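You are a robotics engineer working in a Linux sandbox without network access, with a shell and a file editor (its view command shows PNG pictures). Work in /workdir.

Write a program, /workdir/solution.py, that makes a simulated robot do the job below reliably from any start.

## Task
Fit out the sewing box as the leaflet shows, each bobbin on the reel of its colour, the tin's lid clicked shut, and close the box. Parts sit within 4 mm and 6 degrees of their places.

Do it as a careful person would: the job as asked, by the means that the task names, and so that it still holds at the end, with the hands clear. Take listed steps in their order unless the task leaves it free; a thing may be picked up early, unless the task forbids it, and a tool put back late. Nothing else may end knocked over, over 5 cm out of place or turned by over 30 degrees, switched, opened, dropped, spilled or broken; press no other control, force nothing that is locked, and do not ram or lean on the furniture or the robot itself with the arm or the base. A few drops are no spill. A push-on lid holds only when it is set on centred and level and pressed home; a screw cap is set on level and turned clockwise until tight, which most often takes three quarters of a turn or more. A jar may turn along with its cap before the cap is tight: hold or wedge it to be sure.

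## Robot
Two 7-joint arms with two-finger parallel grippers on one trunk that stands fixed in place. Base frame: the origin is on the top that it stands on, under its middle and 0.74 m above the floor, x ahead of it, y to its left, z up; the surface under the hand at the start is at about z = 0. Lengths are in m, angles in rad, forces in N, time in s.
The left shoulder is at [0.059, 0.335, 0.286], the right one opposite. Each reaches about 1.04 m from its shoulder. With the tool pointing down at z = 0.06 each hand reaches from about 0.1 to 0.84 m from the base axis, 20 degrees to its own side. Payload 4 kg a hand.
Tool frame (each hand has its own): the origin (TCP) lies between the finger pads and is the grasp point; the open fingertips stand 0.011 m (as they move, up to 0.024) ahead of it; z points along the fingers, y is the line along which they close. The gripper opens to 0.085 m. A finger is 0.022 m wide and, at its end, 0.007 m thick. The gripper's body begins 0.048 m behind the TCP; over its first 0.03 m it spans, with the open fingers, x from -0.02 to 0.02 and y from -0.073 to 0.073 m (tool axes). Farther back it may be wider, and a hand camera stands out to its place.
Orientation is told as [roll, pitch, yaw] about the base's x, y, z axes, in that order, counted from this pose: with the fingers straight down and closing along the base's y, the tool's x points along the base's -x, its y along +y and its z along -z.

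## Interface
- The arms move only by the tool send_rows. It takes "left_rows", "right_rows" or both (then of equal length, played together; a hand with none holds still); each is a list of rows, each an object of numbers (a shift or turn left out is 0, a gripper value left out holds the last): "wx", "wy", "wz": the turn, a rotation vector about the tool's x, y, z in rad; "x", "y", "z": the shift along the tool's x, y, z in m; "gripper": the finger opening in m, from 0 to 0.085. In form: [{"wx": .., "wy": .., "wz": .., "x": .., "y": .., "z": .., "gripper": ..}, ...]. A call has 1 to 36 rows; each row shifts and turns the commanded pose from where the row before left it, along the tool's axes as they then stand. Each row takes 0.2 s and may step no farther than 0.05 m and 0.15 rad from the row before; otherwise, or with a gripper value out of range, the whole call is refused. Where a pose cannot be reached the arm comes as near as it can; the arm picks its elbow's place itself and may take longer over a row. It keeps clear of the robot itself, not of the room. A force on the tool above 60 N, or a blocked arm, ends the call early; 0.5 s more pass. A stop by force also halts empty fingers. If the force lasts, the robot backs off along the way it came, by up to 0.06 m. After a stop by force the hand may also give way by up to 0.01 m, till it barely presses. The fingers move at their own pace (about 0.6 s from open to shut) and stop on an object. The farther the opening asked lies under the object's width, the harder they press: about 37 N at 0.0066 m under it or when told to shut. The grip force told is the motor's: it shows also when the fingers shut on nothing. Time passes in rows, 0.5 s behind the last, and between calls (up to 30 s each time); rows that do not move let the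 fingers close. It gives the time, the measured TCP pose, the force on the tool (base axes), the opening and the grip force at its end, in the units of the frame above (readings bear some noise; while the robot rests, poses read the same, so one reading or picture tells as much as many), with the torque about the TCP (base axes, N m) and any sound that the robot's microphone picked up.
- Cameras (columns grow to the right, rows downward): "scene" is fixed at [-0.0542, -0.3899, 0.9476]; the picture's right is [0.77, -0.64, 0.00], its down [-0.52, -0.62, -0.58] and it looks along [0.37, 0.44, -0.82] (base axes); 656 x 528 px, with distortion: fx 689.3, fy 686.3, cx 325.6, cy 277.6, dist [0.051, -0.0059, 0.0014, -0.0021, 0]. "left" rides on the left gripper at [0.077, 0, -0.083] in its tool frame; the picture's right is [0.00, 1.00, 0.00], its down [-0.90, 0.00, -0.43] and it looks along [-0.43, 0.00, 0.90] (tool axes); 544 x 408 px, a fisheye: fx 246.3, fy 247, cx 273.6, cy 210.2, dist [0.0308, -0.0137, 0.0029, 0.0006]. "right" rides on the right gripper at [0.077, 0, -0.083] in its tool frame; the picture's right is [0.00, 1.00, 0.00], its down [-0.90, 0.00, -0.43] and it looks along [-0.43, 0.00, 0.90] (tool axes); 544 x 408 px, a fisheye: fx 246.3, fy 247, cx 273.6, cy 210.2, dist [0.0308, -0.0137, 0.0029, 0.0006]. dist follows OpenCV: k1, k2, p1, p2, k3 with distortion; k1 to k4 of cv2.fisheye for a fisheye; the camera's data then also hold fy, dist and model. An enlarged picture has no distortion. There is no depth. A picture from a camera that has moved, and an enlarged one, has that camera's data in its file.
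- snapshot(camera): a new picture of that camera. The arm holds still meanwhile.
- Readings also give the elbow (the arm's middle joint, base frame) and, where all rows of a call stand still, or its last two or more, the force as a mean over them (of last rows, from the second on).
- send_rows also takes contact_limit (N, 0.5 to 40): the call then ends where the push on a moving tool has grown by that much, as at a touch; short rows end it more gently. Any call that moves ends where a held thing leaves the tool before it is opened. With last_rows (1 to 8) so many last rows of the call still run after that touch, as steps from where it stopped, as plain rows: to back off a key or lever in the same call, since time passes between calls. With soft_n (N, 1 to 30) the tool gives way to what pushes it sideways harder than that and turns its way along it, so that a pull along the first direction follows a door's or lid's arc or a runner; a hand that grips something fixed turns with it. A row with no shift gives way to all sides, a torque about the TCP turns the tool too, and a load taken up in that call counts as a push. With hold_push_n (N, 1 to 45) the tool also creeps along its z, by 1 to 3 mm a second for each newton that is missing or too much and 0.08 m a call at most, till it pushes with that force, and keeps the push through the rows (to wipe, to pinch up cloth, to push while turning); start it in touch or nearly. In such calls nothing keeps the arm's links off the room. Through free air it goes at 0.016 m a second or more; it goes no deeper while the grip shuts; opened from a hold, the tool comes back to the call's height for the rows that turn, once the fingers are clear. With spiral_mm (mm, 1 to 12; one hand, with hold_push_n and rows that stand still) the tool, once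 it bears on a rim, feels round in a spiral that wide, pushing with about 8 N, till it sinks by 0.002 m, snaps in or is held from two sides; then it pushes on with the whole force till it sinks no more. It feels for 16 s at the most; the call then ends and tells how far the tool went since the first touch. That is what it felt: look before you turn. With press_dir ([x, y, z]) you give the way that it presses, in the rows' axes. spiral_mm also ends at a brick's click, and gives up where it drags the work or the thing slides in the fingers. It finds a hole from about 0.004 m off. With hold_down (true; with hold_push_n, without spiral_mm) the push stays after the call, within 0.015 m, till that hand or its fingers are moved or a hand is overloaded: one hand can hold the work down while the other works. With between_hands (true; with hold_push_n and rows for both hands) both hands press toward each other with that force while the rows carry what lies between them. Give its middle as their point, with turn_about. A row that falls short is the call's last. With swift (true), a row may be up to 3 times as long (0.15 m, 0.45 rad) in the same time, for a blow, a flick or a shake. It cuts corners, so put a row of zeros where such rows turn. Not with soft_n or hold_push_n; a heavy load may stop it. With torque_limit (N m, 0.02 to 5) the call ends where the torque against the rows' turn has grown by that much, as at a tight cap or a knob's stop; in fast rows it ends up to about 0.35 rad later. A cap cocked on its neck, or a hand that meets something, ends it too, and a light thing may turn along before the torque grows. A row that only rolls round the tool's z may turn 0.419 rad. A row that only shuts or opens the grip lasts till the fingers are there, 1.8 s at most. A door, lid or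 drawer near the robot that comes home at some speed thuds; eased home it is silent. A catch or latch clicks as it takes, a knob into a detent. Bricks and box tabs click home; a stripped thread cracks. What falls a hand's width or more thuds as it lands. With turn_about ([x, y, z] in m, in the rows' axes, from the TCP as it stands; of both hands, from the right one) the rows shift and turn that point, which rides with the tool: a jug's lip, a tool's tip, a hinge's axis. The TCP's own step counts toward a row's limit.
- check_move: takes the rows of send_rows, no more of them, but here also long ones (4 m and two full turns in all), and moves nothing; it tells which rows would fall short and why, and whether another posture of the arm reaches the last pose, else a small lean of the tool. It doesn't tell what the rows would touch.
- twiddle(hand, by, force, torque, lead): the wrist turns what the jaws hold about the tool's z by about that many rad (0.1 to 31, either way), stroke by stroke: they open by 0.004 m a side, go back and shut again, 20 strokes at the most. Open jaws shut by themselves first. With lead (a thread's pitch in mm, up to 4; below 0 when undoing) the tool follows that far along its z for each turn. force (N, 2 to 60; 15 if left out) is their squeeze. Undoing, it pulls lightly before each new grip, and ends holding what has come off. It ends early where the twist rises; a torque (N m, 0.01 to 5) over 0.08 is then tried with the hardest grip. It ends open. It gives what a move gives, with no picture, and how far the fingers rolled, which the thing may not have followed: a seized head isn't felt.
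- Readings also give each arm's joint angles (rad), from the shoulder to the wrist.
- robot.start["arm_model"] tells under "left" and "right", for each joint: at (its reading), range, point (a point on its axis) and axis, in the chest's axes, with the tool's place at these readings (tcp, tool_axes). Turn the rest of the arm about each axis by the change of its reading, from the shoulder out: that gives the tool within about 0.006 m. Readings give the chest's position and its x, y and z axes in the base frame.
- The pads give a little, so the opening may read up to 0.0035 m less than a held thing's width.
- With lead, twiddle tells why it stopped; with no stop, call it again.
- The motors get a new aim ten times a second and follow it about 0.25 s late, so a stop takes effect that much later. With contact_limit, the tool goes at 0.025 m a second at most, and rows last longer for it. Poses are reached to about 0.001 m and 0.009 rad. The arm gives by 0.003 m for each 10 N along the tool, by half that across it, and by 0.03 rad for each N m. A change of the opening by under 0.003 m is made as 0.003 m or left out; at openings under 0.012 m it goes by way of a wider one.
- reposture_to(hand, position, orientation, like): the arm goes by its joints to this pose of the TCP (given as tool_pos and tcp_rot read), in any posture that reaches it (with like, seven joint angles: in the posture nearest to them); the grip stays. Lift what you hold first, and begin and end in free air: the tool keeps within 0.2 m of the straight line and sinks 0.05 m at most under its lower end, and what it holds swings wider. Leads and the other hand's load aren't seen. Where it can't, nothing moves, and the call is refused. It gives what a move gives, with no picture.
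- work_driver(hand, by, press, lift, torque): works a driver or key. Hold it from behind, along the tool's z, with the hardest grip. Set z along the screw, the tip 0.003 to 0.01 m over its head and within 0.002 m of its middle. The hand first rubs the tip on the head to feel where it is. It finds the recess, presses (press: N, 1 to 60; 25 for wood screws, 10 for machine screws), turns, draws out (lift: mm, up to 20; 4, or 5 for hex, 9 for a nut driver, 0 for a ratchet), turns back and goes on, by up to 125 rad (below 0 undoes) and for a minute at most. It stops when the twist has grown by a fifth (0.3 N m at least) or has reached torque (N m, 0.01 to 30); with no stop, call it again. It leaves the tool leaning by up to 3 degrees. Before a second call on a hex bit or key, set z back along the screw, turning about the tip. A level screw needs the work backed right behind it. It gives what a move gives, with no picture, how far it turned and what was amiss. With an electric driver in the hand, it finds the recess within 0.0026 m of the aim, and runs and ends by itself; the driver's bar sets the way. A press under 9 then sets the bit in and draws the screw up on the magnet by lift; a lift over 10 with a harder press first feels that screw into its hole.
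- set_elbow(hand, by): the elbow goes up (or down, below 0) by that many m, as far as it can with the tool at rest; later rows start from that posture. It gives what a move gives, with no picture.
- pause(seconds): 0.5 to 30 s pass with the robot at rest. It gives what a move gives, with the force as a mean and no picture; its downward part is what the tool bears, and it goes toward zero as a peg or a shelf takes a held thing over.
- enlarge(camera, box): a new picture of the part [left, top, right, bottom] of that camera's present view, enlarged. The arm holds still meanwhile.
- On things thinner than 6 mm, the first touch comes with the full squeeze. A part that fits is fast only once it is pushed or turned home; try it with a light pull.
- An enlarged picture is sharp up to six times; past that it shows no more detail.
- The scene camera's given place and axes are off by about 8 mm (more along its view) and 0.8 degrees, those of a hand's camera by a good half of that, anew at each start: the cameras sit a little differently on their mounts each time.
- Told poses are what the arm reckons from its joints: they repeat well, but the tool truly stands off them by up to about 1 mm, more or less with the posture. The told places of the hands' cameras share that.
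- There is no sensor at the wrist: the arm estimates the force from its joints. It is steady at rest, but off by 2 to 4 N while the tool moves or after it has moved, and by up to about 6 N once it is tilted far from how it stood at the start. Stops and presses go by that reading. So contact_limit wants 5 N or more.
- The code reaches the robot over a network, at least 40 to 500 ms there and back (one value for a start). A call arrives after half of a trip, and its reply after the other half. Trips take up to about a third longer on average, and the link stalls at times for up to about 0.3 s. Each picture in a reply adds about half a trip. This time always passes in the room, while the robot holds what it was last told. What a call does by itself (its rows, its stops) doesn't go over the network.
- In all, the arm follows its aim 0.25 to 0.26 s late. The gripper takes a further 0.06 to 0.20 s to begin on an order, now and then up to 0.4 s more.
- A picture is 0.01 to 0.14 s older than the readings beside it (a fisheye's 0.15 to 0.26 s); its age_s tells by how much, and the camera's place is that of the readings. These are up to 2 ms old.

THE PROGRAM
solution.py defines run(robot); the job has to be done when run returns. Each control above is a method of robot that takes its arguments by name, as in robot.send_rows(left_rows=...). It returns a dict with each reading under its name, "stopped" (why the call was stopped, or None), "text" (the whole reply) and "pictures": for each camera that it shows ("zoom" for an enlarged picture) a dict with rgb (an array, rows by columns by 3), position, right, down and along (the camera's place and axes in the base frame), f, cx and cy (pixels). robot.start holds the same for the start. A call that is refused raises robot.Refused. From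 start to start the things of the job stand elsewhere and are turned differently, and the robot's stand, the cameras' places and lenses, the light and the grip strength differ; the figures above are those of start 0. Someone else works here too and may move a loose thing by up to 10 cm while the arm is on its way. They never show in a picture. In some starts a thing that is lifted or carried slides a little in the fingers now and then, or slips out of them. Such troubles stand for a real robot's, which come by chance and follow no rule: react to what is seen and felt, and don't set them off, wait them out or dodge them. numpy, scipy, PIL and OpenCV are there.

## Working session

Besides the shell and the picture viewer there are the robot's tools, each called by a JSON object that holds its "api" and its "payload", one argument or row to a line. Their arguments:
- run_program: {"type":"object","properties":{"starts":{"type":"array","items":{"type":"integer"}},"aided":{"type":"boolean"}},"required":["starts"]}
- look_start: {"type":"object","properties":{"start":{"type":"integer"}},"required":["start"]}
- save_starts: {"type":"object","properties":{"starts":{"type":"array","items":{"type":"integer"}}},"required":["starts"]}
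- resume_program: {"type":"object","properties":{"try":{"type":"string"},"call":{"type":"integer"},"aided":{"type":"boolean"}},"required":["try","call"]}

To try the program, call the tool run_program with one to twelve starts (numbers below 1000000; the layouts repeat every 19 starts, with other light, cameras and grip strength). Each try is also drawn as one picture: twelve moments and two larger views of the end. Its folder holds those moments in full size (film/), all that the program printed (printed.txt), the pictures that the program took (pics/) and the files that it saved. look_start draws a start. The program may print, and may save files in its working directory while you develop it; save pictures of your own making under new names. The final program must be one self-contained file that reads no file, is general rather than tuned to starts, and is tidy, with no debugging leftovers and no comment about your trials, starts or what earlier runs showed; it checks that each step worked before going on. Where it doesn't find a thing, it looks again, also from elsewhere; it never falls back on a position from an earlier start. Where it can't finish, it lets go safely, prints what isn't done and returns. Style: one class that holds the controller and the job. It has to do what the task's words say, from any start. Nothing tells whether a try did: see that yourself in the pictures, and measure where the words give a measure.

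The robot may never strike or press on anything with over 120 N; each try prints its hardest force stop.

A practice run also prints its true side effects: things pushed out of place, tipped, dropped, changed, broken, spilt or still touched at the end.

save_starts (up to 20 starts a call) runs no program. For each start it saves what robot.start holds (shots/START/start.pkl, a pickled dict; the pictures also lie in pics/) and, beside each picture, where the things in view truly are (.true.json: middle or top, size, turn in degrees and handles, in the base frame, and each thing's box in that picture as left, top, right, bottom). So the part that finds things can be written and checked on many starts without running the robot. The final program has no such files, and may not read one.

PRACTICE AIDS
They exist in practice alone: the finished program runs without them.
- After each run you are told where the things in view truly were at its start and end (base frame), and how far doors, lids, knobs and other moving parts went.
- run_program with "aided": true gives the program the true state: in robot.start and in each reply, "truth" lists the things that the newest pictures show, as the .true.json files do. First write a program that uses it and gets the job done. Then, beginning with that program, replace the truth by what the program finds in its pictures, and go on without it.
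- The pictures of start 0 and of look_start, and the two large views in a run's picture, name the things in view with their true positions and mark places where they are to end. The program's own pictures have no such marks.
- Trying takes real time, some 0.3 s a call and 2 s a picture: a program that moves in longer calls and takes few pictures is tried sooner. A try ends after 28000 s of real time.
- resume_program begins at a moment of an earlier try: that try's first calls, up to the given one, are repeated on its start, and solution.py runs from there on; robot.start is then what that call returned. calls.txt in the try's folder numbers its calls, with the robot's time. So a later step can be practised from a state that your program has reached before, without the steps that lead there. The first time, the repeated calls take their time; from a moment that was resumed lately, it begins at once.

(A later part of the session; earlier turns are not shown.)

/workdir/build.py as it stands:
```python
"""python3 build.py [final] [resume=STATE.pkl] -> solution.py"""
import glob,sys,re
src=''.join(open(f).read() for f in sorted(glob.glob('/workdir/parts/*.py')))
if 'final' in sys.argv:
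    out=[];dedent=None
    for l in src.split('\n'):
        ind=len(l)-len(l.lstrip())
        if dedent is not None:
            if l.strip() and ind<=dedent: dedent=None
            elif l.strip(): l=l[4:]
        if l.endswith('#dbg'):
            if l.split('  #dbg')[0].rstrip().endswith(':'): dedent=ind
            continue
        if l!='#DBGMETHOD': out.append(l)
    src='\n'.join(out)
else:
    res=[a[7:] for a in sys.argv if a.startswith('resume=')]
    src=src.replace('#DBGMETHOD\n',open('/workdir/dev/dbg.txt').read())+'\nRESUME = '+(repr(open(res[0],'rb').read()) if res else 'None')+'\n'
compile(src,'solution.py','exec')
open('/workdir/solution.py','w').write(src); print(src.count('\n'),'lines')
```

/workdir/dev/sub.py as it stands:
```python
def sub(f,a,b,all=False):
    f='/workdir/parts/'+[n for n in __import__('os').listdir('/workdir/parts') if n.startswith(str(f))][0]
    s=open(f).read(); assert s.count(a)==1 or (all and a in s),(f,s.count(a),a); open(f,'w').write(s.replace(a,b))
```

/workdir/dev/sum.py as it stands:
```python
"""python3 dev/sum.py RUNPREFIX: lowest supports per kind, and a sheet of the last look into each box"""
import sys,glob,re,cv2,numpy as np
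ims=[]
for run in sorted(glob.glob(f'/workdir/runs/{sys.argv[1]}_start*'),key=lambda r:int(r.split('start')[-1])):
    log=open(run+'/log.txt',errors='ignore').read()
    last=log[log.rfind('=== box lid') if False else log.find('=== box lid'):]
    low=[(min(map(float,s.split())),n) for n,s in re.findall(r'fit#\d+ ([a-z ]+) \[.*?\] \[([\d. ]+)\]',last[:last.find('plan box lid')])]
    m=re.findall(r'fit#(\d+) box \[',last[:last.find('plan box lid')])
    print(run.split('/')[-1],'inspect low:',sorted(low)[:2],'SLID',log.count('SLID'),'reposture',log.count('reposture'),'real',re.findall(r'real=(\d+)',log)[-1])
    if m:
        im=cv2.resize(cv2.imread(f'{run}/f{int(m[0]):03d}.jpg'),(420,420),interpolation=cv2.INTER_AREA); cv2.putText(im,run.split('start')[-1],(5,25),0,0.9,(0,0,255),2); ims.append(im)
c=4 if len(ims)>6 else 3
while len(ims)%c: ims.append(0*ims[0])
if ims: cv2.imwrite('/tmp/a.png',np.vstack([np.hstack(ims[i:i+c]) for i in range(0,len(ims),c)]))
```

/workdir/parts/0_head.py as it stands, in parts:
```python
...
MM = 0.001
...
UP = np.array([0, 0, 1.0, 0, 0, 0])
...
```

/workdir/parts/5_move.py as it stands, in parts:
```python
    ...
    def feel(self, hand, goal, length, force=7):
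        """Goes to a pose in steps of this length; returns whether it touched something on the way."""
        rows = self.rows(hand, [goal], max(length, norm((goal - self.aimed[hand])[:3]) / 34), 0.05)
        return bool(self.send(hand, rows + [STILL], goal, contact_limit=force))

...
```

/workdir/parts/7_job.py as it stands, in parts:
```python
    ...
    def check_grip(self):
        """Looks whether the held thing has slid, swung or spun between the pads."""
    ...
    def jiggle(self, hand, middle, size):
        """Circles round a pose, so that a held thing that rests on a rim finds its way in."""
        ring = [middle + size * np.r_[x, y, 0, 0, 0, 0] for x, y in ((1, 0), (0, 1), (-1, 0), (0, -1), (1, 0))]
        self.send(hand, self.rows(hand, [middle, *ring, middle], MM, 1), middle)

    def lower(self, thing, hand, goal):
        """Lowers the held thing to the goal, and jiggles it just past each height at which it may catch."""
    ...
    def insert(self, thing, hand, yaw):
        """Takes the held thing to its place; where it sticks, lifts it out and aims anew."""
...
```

```bash
cd /workdir && python3 - <<'E'
import sys,re; sys.path.insert(0,'/workdir/dev')
from sub import sub
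sub(7,'''    def check_grip(self):
        """Looks whether the held thing has slid, swung or spun between the pads."""
''','''    def check_grip(self, sliding=True):
        """Looks whether the held thing has swung or spun between the pads or, if that can be, slid."""
''')
sub(7,'''for slide in (-9, -6, -3, 3, 6, 10, 15)]''','''for slide in (-9, -6, -3, 3, 6, 10, 15) if sliding]''')
sub(7,'''        """Lowers the held thing to the goal, and jiggles it just past each height at which it may catch."""
        play = (2.3 if thing.plan else 1.2) * MM
''','''        """Lowers the held thing to the goal, and jiggles it just past each height at which it may catch.

        Returns whether it was pushed against anything.
        """
        play, pushed = (2.3 if thing.plan else 1.2) * MM, False
''')
sub(7,'''                self.feel(hand, level, 1.5 * MM, 9)
''','''                pushed |= self.feel(hand, level, 1.5 * MM, 9)
''')
sub(7,'''                if not size:
                    return
                self.jiggle(hand, level + (short - 2 * MM) * UP, size)
            if height:
                self.jiggle(hand, level, play)
''','''                if not size:
                    return True
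                self.jiggle(hand, level + (short - 2 * MM) * UP, size)
            if height:
                self.jiggle(hand, level, play)
        return pushed
''')
sub(7,'''                self.feel(hand, goal - 3 * MM * UP, MM, 12)
            else:
                self.lower(thing, hand, goal)
            self.check_grip()
''','''                pushed = self.feel(hand, goal - 3 * MM * UP, MM, 12)
            else:
                pushed = self.lower(thing, hand, goal)
            self.check_grip(pushed)
''')
E
python3 build.py && awk 'length>120 && !/#dbg/' parts/*.py | head; grep -n "lower 0" -A3 runs/03[345]_start*/log.txt | grep -B3 "SLID" | grep -c .
```

```text
1964 lines
99
```

{"api": "run_program", "payload": {
  "starts": [87,89,71,72,73,74]
}}

```text
start 87: the program ran to its end; ended at 1270 s after 782 calls; force stops 0; side effects: none; picture: runs/036_start87/film.png
truly, at the start (base frame, m): sewing box middle [0.253, 0.166, 0.018], turned 112.0 degrees; long divider middle [0.448, 0.433, 0.026], turned -95.0 degrees; short divider middle [0.414, 0.436, 0.026], turned -95.0 degrees; short divider middle [0.38, 0.44, 0.026], turned -95.0 degrees; peg rail middle [0.345, -0.145, 0.034], turned -90.0 degrees; cotton reel middle [0.068, -0.068, 0.022], turned -76.0 degrees; full bobbin middle [0.269, -0.215, 0.006], turned 113.0 degrees; cotton reel middle [0.431, 0.185, 0.022], turned -141.0 degrees; full bobbin middle [0.222, -0.2, 0.006], turned 175.0 degrees; cotton reel middle [0.228, -0.056, 0.022], turned -146.0 degrees; full bobbin middle [0.429, -0.105, 0.006], turned -79.0 degrees; cotton reel middle [0.235, -0.134, 0.022], turned -57.0 degrees; full bobbin middle [0.444, -0.26, 0.006], turned 1.0 degrees; cotton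 reel middle [0.452, 0.071, 0.022], turned 99.0 degrees; full bobbin middle [0.444, 0.123, 0.006], turned 26.0 degrees; felt pincushion middle [0.475, 0.254, 0.018], turned -97.0 degrees
truly, at the end (base frame, m): sewing box middle [0.253, 0.166, 0.018], turned 112.0 degrees; long divider middle [0.245, 0.163, 0.028], turned -68.0 degrees; short divider middle [0.296, 0.14, 0.028], turned -158.0 degrees; short divider middle [0.266, 0.215, 0.028], turned -158.0 degrees; peg rail middle [0.209, 0.149, 0.042], turned -68.0 degrees; full bobbin middle [0.242, 0.065, 0.066], turned 135.0 degrees; cotton reel middle [0.225, 0.106, 0.038], turned -149.0 degrees; full bobbin middle [0.225, 0.107, 0.066], turned -151.0 degrees; cotton reel middle [0.208, 0.149, 0.038], turned -153.0 degrees; full bobbin middle [0.209, 0.149, 0.066], turned -43.0 degrees; cotton reel middle [0.192, 0.191, 0.038], turned -80.0 degrees; full bobbin middle [0.192, 0.191, 0.066], turned 12.0 degrees; cotton reel middle [0.175, 0.232, 0.038], turned 90.0 degrees; full bobbin middle [0.176, 0.233, 0.066], turned 48.0 degrees; felt pincushion middle [0.317, 0.104, 0.026], turned -15.0 degrees; steel thimble middle [0.305, 0.186, 0.019], turned 140.0 degrees
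At 526 s: the green reel isn't between the fingers
At 731 s: the yellow bobbin has slipped out of the fingers
At 1076 s: the tin lid has slipped out of the fingers
The job is done.

start 89: the program ran to its end; ended at 1144 s after 643 calls; force stops 0; side effects: none; picture: runs/036_start89/film.png
truly, at the start (base frame, m): sewing box middle [0.289, 0.184, 0.018], turned -79.0 degrees; long divider middle [0.496, 0.463, 0.026], turned -88.0 degrees; short divider middle [0.462, 0.462, 0.026], turned -88.0 degrees; short divider middle [0.428, 0.46, 0.026], turned -88.0 degrees; peg rail middle [0.35, -0.122, 0.034], turned -93.0 degrees; cotton reel middle [0.067, -0.109, 0.022], turned 165.0 degrees; full bobbin middle [0.134, 0.157, 0.006], turned 130.0 degrees; cotton reel middle [0.199, -0.009, 0.022], turned 58.0 degrees; full bobbin middle [0.287, -0.092, 0.006], turned 87.0 degrees; cotton reel middle [0.129, 0.091, 0.022], turned 86.0 degrees; full bobbin middle [0.131, 0.043, 0.006], turned -157.0 degrees; cotton reel middle [0.177, -0.113, 0.022], turned -56.0 degrees; full bobbin middle [0.245, -0.147, 0.006], turned -111.0 degrees; cotton reel middle [0.173, -0.191, 0.022], turned -86.0 degrees; full bobbin middle [0.288, -0.236, 0.006], turned -95.0 degrees; felt pincushion middle [0.45, 0.096, 0.018], turned -14.0 degrees
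truly, at the end (base frame, m): sewing box middle [0.29, 0.185, 0.018], turned -79.0 degrees; long divider middle [0.298, 0.186, 0.028], turned -79.0 degrees; short divider middle [0.267, 0.14, 0.028], turned 11.0 degrees; short divider middle [0.252, 0.218, 0.028], turned 11.0 degrees; peg rail middle [0.338, 0.194, 0.042], turned -79.0 degrees; cotton reel middle [0.32, 0.283, 0.038], turned -138.0 degrees; full bobbin middle [0.321, 0.282, 0.066], turned 141.0 degrees; cotton reel middle [0.329, 0.239, 0.038], turned 100.0 degrees; full bobbin middle [0.33, 0.238, 0.066], turned 98.0 degrees; cotton reel middle [0.338, 0.193, 0.038], turned 37.0 degrees; full bobbin middle [0.338, 0.194, 0.066], turned -131.0 degrees; cotton reel middle [0.347, 0.149, 0.038], turned 15.0 degrees; full bobbin middle [0.346, 0.149, 0.066], turned -100.0 degrees; cotton reel middle [0.356, 0.105, 0.038], turned -59.0 degrees; full bobbin middle [0.356, 0.105, 0.066], turned -73.0 degrees; felt pincushion middle [0.238, 0.257, 0.026], turned -19.0 degrees
The job is done.

start 71: the program ran to its end; ended at 1280 s after 739 calls; force stops 0; side effects: none; picture: runs/036_start71/film.png
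truly, at the start (base frame, m): sewing box middle [0.3, 0.189, 0.018], turned -94.0 degrees; long divider middle [0.473, 0.438, 0.026], turned -75.0 degrees; short divider middle [0.44, 0.43, 0.026], turned -75.0 degrees; short divider middle [0.407, 0.421, 0.026], turned -75.0 degrees; peg rail middle [0.348, -0.103, 0.034], turned -92.0 degrees; cotton reel middle [0.023, -0.129, 0.022], turned 128.0 degrees; full bobbin middle [0.16, 0.263, 0.006], turned 141.0 degrees; cotton reel middle [0.14, -0.066, 0.022], turned 68.0 degrees; full bobbin middle [0.433, -0.039, 0.006], turned 157.0 degrees; cotton reel middle [0.529, -0.106, 0.022], turned 92.0 degrees; full bobbin middle [0.145, 0.075, 0.006], turned 25.0 degrees; cotton reel middle [0.118, 0.003, 0.022], turned 95.0 degrees; full bobbin middle [0.217, -0.069, 0.006], turned -137.0 degrees; cotton reel middle [0.489, 0.045, 0.022], turned -3.0 degrees; full bobbin middle [0.33, -0.254, 0.006], turned 3.0 degrees; felt pincushion middle [0.464, 0.235, 0.018], turned 116.0 degrees
truly, at the end (base frame, m): sewing box middle [0.301, 0.189, 0.018], turned -94.0 degrees; long divider middle [0.309, 0.188, 0.028], turned -94.0 degrees; short divider middle [0.274, 0.231, 0.028], turned -4.0 degrees; short divider middle [0.268, 0.151, 0.028], turned -4.0 degrees; peg rail middle [0.35, 0.185, 0.042], turned -95.0 degrees; full bobbin middle [0.357, 0.275, 0.066], turned 136.0 degrees; cotton reel middle [0.354, 0.23, 0.038], turned 18.0 degrees; full bobbin middle [0.354, 0.229, 0.066], turned 167.0 degrees; cotton reel middle [0.35, 0.185, 0.038], turned 105.0 degrees; full bobbin middle [0.35, 0.185, 0.066], turned 20.0 degrees; cotton reel middle [0.347, 0.139, 0.038], turned 61.0 degrees; full bobbin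 middle [0.347, 0.14, 0.066], turned -146.0 degrees; cotton reel middle [0.344, 0.094, 0.038], turned -8.0 degrees; full bobbin middle [0.343, 0.095, 0.066], turned 81.0 degrees; felt pincushion middle [0.271, 0.273, 0.026], turned 67.0 degrees; steel thimble middle [0.245, 0.194, 0.019], turned -83.0 degrees
At 939 s: the pincushion doesn't sit in its place
The job is done.

start 72: the program ran to its end; ended at 1068 s after 633 calls; force stops 0; side effects: none; picture: runs/036_start72/film.png
truly, at the start (base frame, m): sewing box middle [0.281, 0.225, 0.018], turned -91.0 degrees; long divider middle [0.485, 0.481, 0.026], turned -80.0 degrees; short divider middle [0.451, 0.475, 0.026], turned -80.0 degrees; short divider middle [0.418, 0.469, 0.026], turned -80.0 degrees; peg rail middle [0.288, -0.055, 0.034], turned -99.0 degrees; cotton reel middle [0.15, 0.036, 0.022], turned -46.0 degrees; full bobbin middle [0.077, 0.169, 0.006], turned -161.0 degrees; cotton reel middle [0.12, 0.217, 0.022], turned -18.0 degrees; full bobbin middle [0.165, -0.237, 0.006], turned 6.0 degrees; cotton reel middle [0.253, -0.229, 0.022], turned 38.0 degrees; full bobbin middle [0.47, -0.103, 0.006], turned 97.0 degrees; cotton reel middle [0.406, -0.213, 0.022], turned 138.0 degrees; full bobbin middle [0.12, -0.133, 0.006], turned -134.0 degrees; cotton reel middle [0.195, -0.15, 0.022], turned -40.0 degrees; full bobbin middle [0.496, 0.225, 0.006], turned -131.0 degrees; felt pincushion middle [0.434, 0.157, 0.018], turned 17.0 degrees
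truly, at the end (base frame, m): sewing box middle [0.281, 0.224, 0.018], turned -90.0 degrees; long divider middle [0.289, 0.224, 0.028], turned -90.0 degrees; short divider middle [0.25, 0.184, 0.028], turned 0.0 degrees; short divider middle [0.251, 0.264, 0.028], turned 0.0 degrees; peg rail middle [0.331, 0.224, 0.042], turned -91.0 degrees; cotton reel middle [0.332, 0.313, 0.038], turned -16.0 degrees; full bobbin middle [0.332, 0.314, 0.066], turned 109.0 degrees; cotton reel middle [0.332, 0.269, 0.038], turned 42.0 degrees; full bobbin middle [0.331, 0.269, 0.066], turned 6.0 degrees; cotton reel middle [0.331, 0.223, 0.038], turned 52.0 degrees; full bobbin middle [0.332, 0.224, 0.066], turned 97.0 degrees; cotton reel middle [0.33, 0.179, 0.038], turned 153.0 degrees; full bobbin middle [0.331, 0.179, 0.066], turned -135.0 degrees; cotton reel middle [0.331, 0.134, 0.038], turned -25.0 degrees; full bobbin middle [0.331, 0.134, 0.066], turned -101.0 degrees; felt pincushion middle [0.244, 0.305, 0.026], turned 47.0 degrees
The job is done.

start 73: the program ran to its end; ended at 1229 s after 695 calls; force stops 0; side effects: none; picture: runs/036_start73/film.png
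truly, at the start (base frame, m): sewing box middle [0.287, 0.19, 0.018], turned -93.0 degrees; long divider middle [0.468, 0.51, 0.026], turned -72.0 degrees; short divider middle [0.435, 0.5, 0.026], turned -72.0 degrees; short divider middle [0.403, 0.489, 0.026], turned -72.0 degrees; peg rail middle [0.348, -0.085, 0.034], turned -88.0 degrees; cotton reel middle [0.276, -0.103, 0.022], turned -174.0 degrees; full bobbin middle [0.517, -0.149, 0.006], turned 11.0 degrees; cotton reel middle [0.132, 0.057, 0.022], turned 76.0 degrees; full bobbin middle [0.593, -0.153, 0.006], turned 105.0 degrees; cotton reel middle [0.263, -0.035, 0.022], turned -178.0 degrees; full bobbin middle [0.147, 0.105, 0.006], turned -23.0 degrees; cotton reel middle [0.145, -0.023, 0.022], turned 103.0 degrees; full bobbin middle [0.085, -0.065, 0.006], turned 93.0 degrees; cotton reel middle [0.214, -0.179, 0.022], turned 65.0 degrees; full bobbin middle [0.459, -0.13, 0.006], turned -132.0 degrees; felt pincushion middle [0.435, -0.044, 0.018], turned 37.0 degrees
truly, at the end (base frame, m): sewing box middle [0.287, 0.19, 0.018], turned -93.0 degrees; long divider middle [0.295, 0.19, 0.028], turned -93.0 degrees; short divider middle [0.259, 0.232, 0.028], turned -3.0 degrees; short divider middle [0.254, 0.152, 0.028], turned -3.0 degrees; peg rail middle [0.336, 0.187, 0.042], turned -93.0 degrees; cotton reel middle [0.341, 0.277, 0.038], turned -162.0 degrees; full bobbin middle [0.341, 0.277, 0.066], turned -7.0 degrees; cotton reel middle [0.339, 0.232, 0.038], turned 73.0 degrees; full bobbin middle [0.339, 0.232, 0.066], turned 73.0 degrees; cotton reel middle [0.336, 0.187, 0.038], turned -136.0 degrees; full bobbin middle [0.336, 0.187, 0.066], turned -25.0 degrees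; cotton reel middle [0.334, 0.142, 0.038], turned 99.0 degrees; full bobbin middle [0.334, 0.142, 0.066], turned 99.0 degrees; cotton reel middle [0.331, 0.097, 0.038], turned 77.0 degrees; full bobbin middle [0.33, 0.097, 0.066], turned -135.0 degrees; felt pincushion middle [0.256, 0.272, 0.026], turned 33.0 degrees
At 871 s: the thimble isn't where it was
The job is done.

start 74: the program ran to its end; ended at 1339 s after 732 calls; force stops 0; side effects: none; picture: runs/036_start74/film.png
truly, at the start (base frame, m): sewing box middle [0.313, 0.092, 0.018], turned -92.0 degrees; long divider middle [0.477, 0.336, 0.026], turned -93.0 degrees; short divider middle [0.443, 0.338, 0.026], turned -93.0 degrees; short divider middle [0.409, 0.34, 0.026], turned -93.0 degrees; peg rail middle [0.353, -0.194, 0.034], turned -90.0 degrees; cotton reel middle [0.062, -0.18, 0.022], turned 83.0 degrees; full bobbin middle [0.411, -0.331, 0.006], turned 167.0 degrees; cotton reel middle [0.123, -0.256, 0.022], turned -27.0 degrees; full bobbin middle [0.262, -0.261, 0.006], turned 178.0 degrees; cotton reel middle [0.282, -0.391, 0.022], turned 2.0 degrees; full bobbin middle [0.264, -0.163, 0.006], turned 176.0 degrees; cotton reel middle [0.105, 0.163, 0.022], turned -49.0 degrees; full bobbin middle [0.415, -0.257, 0.006], turned 98.0 degrees; cotton reel middle [0.477, 0.046, 0.022], turned -102.0 degrees; full bobbin middle [0.201, -0.089, 0.006], turned 16.0 degrees; felt pincushion middle [0.464, 0.123, 0.018], turned 155.0 degrees
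truly, at the end (base frame, m): sewing box middle [0.313, 0.093, 0.018], turned -92.0 degrees; long divider middle [0.321, 0.093, 0.028], turned -92.0 degrees; short divider middle [0.283, 0.134, 0.028], turned -2.0 degrees; short divider middle [0.281, 0.054, 0.028], turned -2.0 degrees; peg rail middle [0.362, 0.091, 0.042], turned -92.0 degrees; full bobbin middle [0.365, 0.181, 0.066], turned -105.0 degrees; cotton reel middle [0.363, 0.136, 0.038], turned -164.0 degrees; full bobbin middle [0.363, 0.136, 0.066], turned 176.0 degrees; cotton reel middle [0.362, 0.091, 0.038], turned 135.0 degrees; full bobbin middle [0.362, 0.091, 0.066], turned 174.0 degrees; full bobbin middle [0.36, 0.046, 0.066], turned 84.0 degrees; cotton reel middle [0.359, 0.001, 0.038], turned -74.0 degrees; full bobbin middle [0.358, 0.001, 0.066], turned 15.0 degrees; felt pincushion middle [0.279, 0.174, 0.026], turned 122.0 degrees; steel thimble middle [0.257, 0.094, 0.019], turned 110.0 degrees; needle case middle [0.293, 0.094, 0.037], turned -4.0 degrees
At 1095 s: the tin lid isn't where it was
The job is done.
```

```bash
cd /workdir && cp solution.py bak/solution_dbg_036.py && cp -r parts bak/parts_036 && python3 dev/sum.py 036 | tail -8; for r in runs/036_start*; do echo $r; grep -h "calibrate\|flat box \[" $r/log.txt | sed 's/\[.*\] \[/[/' | tr '\n' ' ' | cut -c1-330; echo; grep -c SLID $r/log.txt; grep -h "centre " $r/log.txt; done
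```

```text
036_start71 inspect low: [(0.38, 'tin lid'), (0.38, 'tin lid')] SLID 1 reposture 7 real 1121
036_start72 inspect low: [(0.42, 'red reel'), (0.47, 'tin lid')] SLID 0 reposture 6 real 973
036_start73 inspect low: [(0.36, 'yellow bobbin'), (0.37, 'red bobbin')] SLID 0 reposture 11 real 1079
036_start74 inspect low: [(0.35, 'pincushion'), (0.38, 'tin lid')] SLID 0 reposture 9 real 1106
036_start87 inspect low: [(0.42, 'pincushion'), (0.44, 'pincushion')] SLID 0 reposture 9 real 1130
036_start89 inspect low: [(0.32, 'red reel'), (0.33, 'green bobbin')] SLID 0 reposture 5 real 1008
runs/036_start71
  calibrate left [0.66 0.66 0.66]   calibrate right [0.64 0.64 0.64]   calibrate left [0.81 0.81 0.81]   calibrate right [0.8 0.8 0.8]   calibrate right [0.81 0.81 0.81]   calibrate left [0.82 0.82 0.82]   flat box [0.78 0.64] (array([0.3003, 0.1895]), np.float64(-94.2)) 

1
  centre pincushion [[0.9, 2.6], [0.5, 3.5]]
  centre pincushion [[-0.4, 0.7], [-1.3, 1.8]]
  centre button tin [[0.6, -2.3], [0.1, -2.5]]
  centre button tin [[0.4, -2.7], [-0.2, -3.8]]
  centre button tin [[0.3, 0.7], [-0.5, -0.4]]
runs/036_start72
  calibrate left [0.83 0.83 0.83]   calibrate right [0.79 0.79 0.79]   calibrate left [0.68 0.68 0.68]   calibrate right [0.66 0.66 0.67]   calibrate right [0.79 0.79 0.79]   calibrate left [0.83 0.83 0.83]   flat box [0.79 0.65] (array([0.2812, 0.2237]), np.float64(-90.5)) 

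0
  centre pincushion [[-0.2, -2.0], [-1.2, -0.3]]
  centre button tin [[-0.6, 1.6], [-0.1, 1.1]]
runs/036_start73
  calibrate right [0.55 0.55 0.55]   calibrate left [0.61 0.61 0.61]   calibrate right [0.68 0.68 0.68]   calibrate left [0.76 0.76 0.75]   calibrate right [0.69 0.69 0.69]   calibrate left [0.76 0.76 0.76]   flat box [0.69 0.57] (array([0.2858, 0.1894]), np.float64(-93.0)) 

0
  centre pincushion [[0.3, -1.0], [-0.5, -0.6]]
  centre button tin [[-0.5, 1.8], [0.6, 0.9]]
runs/036_start74
  calibrate right [0.66 0.66 0.66]   calibrate left [0.49 0.55 0.55]   calibrate right [0.78 0.78 0.78]   calibrate left [0.58 0.67 0.67]   calibrate right [0.79 0.79 0.79]   calibrate left [0.69 0.69 0.69]   flat box [0.71 0.59] (array([0.3117, 0.0916]), np.float64(-91.7)) 

0
  centre pincushion [[-1.1, 2.1], [-2.5, 0.7]]
  centre pincushion [[-1.3, -1.2], [1.4, -1.0]]
  centre button tin [[0.5, 1.7], [0.2, 1.7]]
runs/036_start87
  calibrate right [0.64 0.64 0.62]   calibrate left [0.55 0.59 0.63]   calibrate right [0.76 0.76 0.76]   calibrate left [0.63 0.75 0.75]   calibrate right [0.76 0.76 0.76]   calibrate left [0.76 0.76 0.76]   flat box [0.73 0.62] (array([0.2526, 0.1658]), np.float64(-248.3)) 

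0
  centre pincushion [[-1.3, 0.6], [1.9, -0.5]]
  centre button tin [[1.0, -0.2], [1.7, -0.2]]
runs/036_start89
  calibrate right [0.76 0.76 0.76]   calibrate left [0.77 0.77 0.76]   calibrate right [0.6 0.6 0.6]   calibrate left [0.62 0.62 0.62]   calibrate right [0.77 0.77 0.77]   calibrate left [0.76 0.76 0.76]   flat box [0.75 0.61] (array([0.2894, 0.1843]), np.float64(-79.0)) 

0
  centre pincushion [[-0.4, 0.3], [0.0, 0.3]]
  centre button tin [[0.4, 1.2], [0.3, 0.9]]
```

View /tmp/a.png

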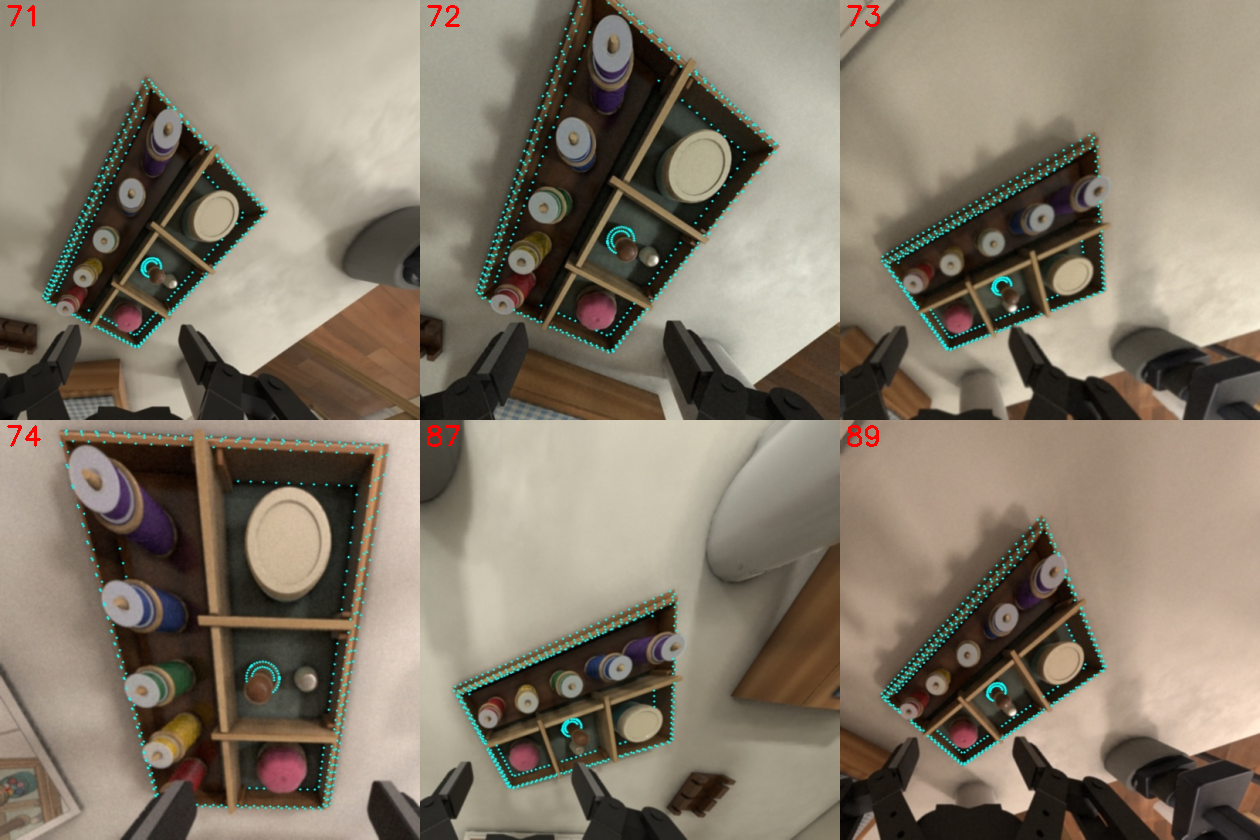

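```bash
cd /workdir && for s in 71 73 74 87; do echo "== $s"; grep -n "TROUBLE" runs/036_start$s/log.txt | cut -d: -f1 | while read n; do sed -n "$((n-3)),$((n))p" runs/036_start$s/log.txt | cut -c1-150; tail -n +$n runs/036_start$s/log.txt | grep -m1 "examined" | cut -c1-140; done; done; grep -n "centre button tin" -A22 runs/036_start71/log.txt | grep -v "check\|routes" | head -24 | cut -c1-150
```

```text
== 71
   [939.0] r 7  [ 0.2717  0.2748  0.1186  0.002   0.     -0.866 ] F [-2.2, 0.0, -0.8] w 0.0531 J [ 1.   1.  -0.5  0.5]  
  fit#108 pincushion [ 0.7  3.1  0.   0.   0.  -0. ] [0.44] at [272.5 276.6   8.1] -94.32
  placed [0.5 3.2 0. ]
  TROUBLE the pincushion doesn't sit in its place 
  examined pincushion 0.37 0.42 [] 0.36 302 False [273. 276.  26.] 0.05
== 73
  check right ok
   [870.9] r 26  [ 0.1316  0.1667  0.1148  0.002  -0.005  -0.002 ] F [0.9, -0.4, 1.1] w 0.0305 J [ 0.9  0.9 -0.9  0.7]  
  fit#97 thimble [ 1.7  1.6  0.   0.   0.  -0. ] [0.19] at [132.8 169.    0. ] -90.0
  TROUBLE the thimble isn't where it was 
  examined thimble 0.28 0.45 [] 0.39 204 False [125. 166.  12.] 0.02
== 74
  check left ok
   [1095.1] l 20  [ 0.1882 -0.167   0.1014  0.002   0.      1.308 ] F [0.7, 0.1, -0.9] w 0.0624 J [ 1.   0.8 -0.6  0.5]  
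  fit#117 tin lid [-1. -0.  0.  0.  0. -0.] [0.18] at [ 186.9 -166.5    0. ] -105.0
  TROUBLE the tin lid isn't where it was 
  examined tin lid 0.22 0.4 [] 0.35 388 False [ 184. -168.    7.] 0.01
== 87
   [521.1] r 3  [ 0.2284 -0.0568  0.1065 -0.     -0.004  -0.002 ] F [-0.9, -0.6, 0.8] w 0.0381 J [ 0.5  0.4 -0.6  0.4]  
   [524.1] r 12 {'contac': 7} [ 0.2284 -0.057   0.0517  0.      0.004  -0.002 ] F [-0.4, 0.8, 0.4] w 0.0381 J [ 0.7  0.6 -0.5  0.6]  
   [525.6] r 2  [ 0.2285 -0.057   0.0517  0.      0.004  -0.002 ] F [-0.4, 0.8, 0.4] w 0.0 J [ 0.7  0.6 -0.5  0.6]  
  TROUBLE the green reel isn't between the fingers 
  examined green reel 0.36 0.63 [] 0.47 524 False [264. -17.  23.] 0.0
   [728.8] l 8  [ 0.2225 -0.201   0.1174  0.      0.002   1.311 ] F [-1.2, 0.8, -2.1] w 0.0204 J [ 1.   0.8 -0.4  0.3]  
  check left ok
   [730.6] l 9  [ 0.2232 -0.0568  0.1235 -0.002   0.002   1.482 ] F [1.7, -0.5, -0.8] w 0.0 J [ 0.9  0.5 -0.4  0.3] STOP row 4 (left hand): the held t
  TROUBLE the yellow bobbin has slipped out of the fingers 
  examined yellow bobbin 0.26 0.52 [] 0.42 259 False [292. -60.   6.] 0.01
   [1074.1] r 2  [ 0.5884 -0.1411  0.024   0.002   0.004  -3.9292] F [0.2, 0.9, 1.5] w 0.0503 J [ 0.6  0.9  0.4 -0.5]  
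  fit#119 tin lid [ 0.1 -0.7  0.   0.   0.   0. ] [0.58] at [ 588.3 -141.7    0. ] -255.0
   [1075.8] r 8  [ 0.5885 -0.1407  0.0879 -0.002   0.004  -3.9282] F [-0.5, 0.6, -0.7] w 0.0201 J [ 0.6  0.8  0.5 -0.4] STOP row 6 (right hand): the h
  TROUBLE the tin lid has slipped out of the fingers 
  examined tin lid 0.26 0.44 [] 0.39 384 False [ 588. -141.    7.] 0.01
859:  centre button tin [[0.6, -2.3], [0.1, -2.5]]
860-  plan tin lid left [0.26  0.109 0.054 0.    0.    1.496] [0.26  0.109 0.054 0.    0.    1.496] 1.79
863-   [1158.1] r 20  [ 0.4202 -0.2802  0.3805  0.      0.002  -0.801 ] F [-1.1, 1.0, -2.4] w 0.0851 J [-0.1  0.1 -0.3  0. ]  
864-   [1160.8] r 9  [ 0.2992 -0.5495  0.3508  0.002  -0.005  -1.297 ] F [1.4, 1.1, -2.1] w 0.0851 J [-0.6  0.   0.1 -0. ]  
867-   [1164.7] l 13  [ 0.2597  0.1091  0.133   0.005  -0.003   1.494 ] F [0.6, 1.7, -0.1] w 0.0589 J [ 0.4  0.3 -0.5  0.2]  
868-  fit#135 box [ 0.3 -0.6  0.2  0.   0.  -4. ] [0.85] at [302.2 189.3   0.1] -94.49
869-   [1166.5] l 3  [ 0.2593  0.1092  0.108   0.005  -0.002   1.494 ] F [0.7, 1.3, 0.1] w 0.0589 J [ 0.5  0.4 -0.5  0.3]  
870-   [1169.4] l 12 {'contac': 7} [ 0.2599  0.1095  0.0609 -0.005  -0.001   1.494 ] F [-0.3, 0.9, 0.0] w 0.0589 J [ 0.6  0.5 -0.3  0.4] STOP row 11 (
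871-   [1171.6] l 7  [ 0.2598  0.1093  0.1412 -0.003  -0.001   1.494 ] F [-0.2, -1.0, -0.8] w 0.0589 J [ 0.4  0.3 -0.5  0.2]  
874-   [1174.6] l 9  [0.2207 0.086  0.1293 0.007  0.002  0.527 ] F [0.7, 0.7, 0.0] w 0.0848 J [ 0.4  0.4 -0.8  0.4]  
875-  fit#136 box [-0.3 -0.4  0.5  0.   0.   0.7] [0.84] at [302.  188.9   0.5] -94.45
876-  fit#137 tin lid [ 0.  -0.3  0.   0.   0.   0. ] [0.38] at [259.5 108.3  31.1] -94.45
879-   [1181.9] l 26  [ 0.2989  0.1315  0.1294  0.002  -0.003   3.6692] F [-0.5, 0.9, 0.2] w 0.0848 J [ 0.7  0.3  0.1 -0. ]  
880-  fit#138 box [-0.3  1.6 -1.5  0.   0.  -0.6] [0.8] at [301.7 190.5  -1. ] -94.49
881-  fit#139 tin lid [-0.6 -1.1  0.   0.   0.   0. ] [0.59] at [258.5 108.8  29.6] -94.49
882:  centre button tin [[0.4, -2.7], [-0.2, -3.8]]
883-  plan tin lid left [0.259 0.109 0.053 0.    0.    4.634] [0.259 0.109 0.053 0.    0.    4.634] 1.66
887-   [1186.0] l 9  [0.2581 0.1092 0.1323 0.     0.     4.6342] F [0.9, 0.6, -0.2] w 0.0589 J [ 1.1  0.3  0.3 -0.1]  
888-  fit#140 box [-0.  -1.2  1.2  0.   0.  -0.7] [0.85] at [301.6 189.2   0.3] -94.53
889-   [1187.8] l 3  [0.2586 0.1087 0.1086 0.     0.     4.6342] F [-0.1, 1.3, 1.3] w 0.0589 J [ 1.   0.3  0.2 -0.1]  
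890-   [1190.9] l 12 {'contac': 7} [0.2585 0.1081 0.0537 0.     0.     4.6342] F [-0.3, 0.6, 0.4] w 0.0589 J [ 1.   0.5  0.2 -0.2]  
891-   [1192.7] l 2  [0.2586 0.1081 0.0538 0.002  0.     4.6342] F [0.1, 0.7, 0.3] w 0.0509 J [ 1.   0.5  0.2 -0.2]  
892-   [1195.6] l 11  [0.2586 0.1116 0.0538 0.002  0.     4.6342] F [0.7, 0.8, -0.9] w 0.0509 J [ 1.   0.5  0.2 -0.2]  
893-   [1197.1] l 2  [0.2586 0.1116 0.0538 0.002  0.     4.6342] F [0.7, 0.8, -0.4] w 0.0589 J [ 1.   0.5  0.2 -0.2]  
```

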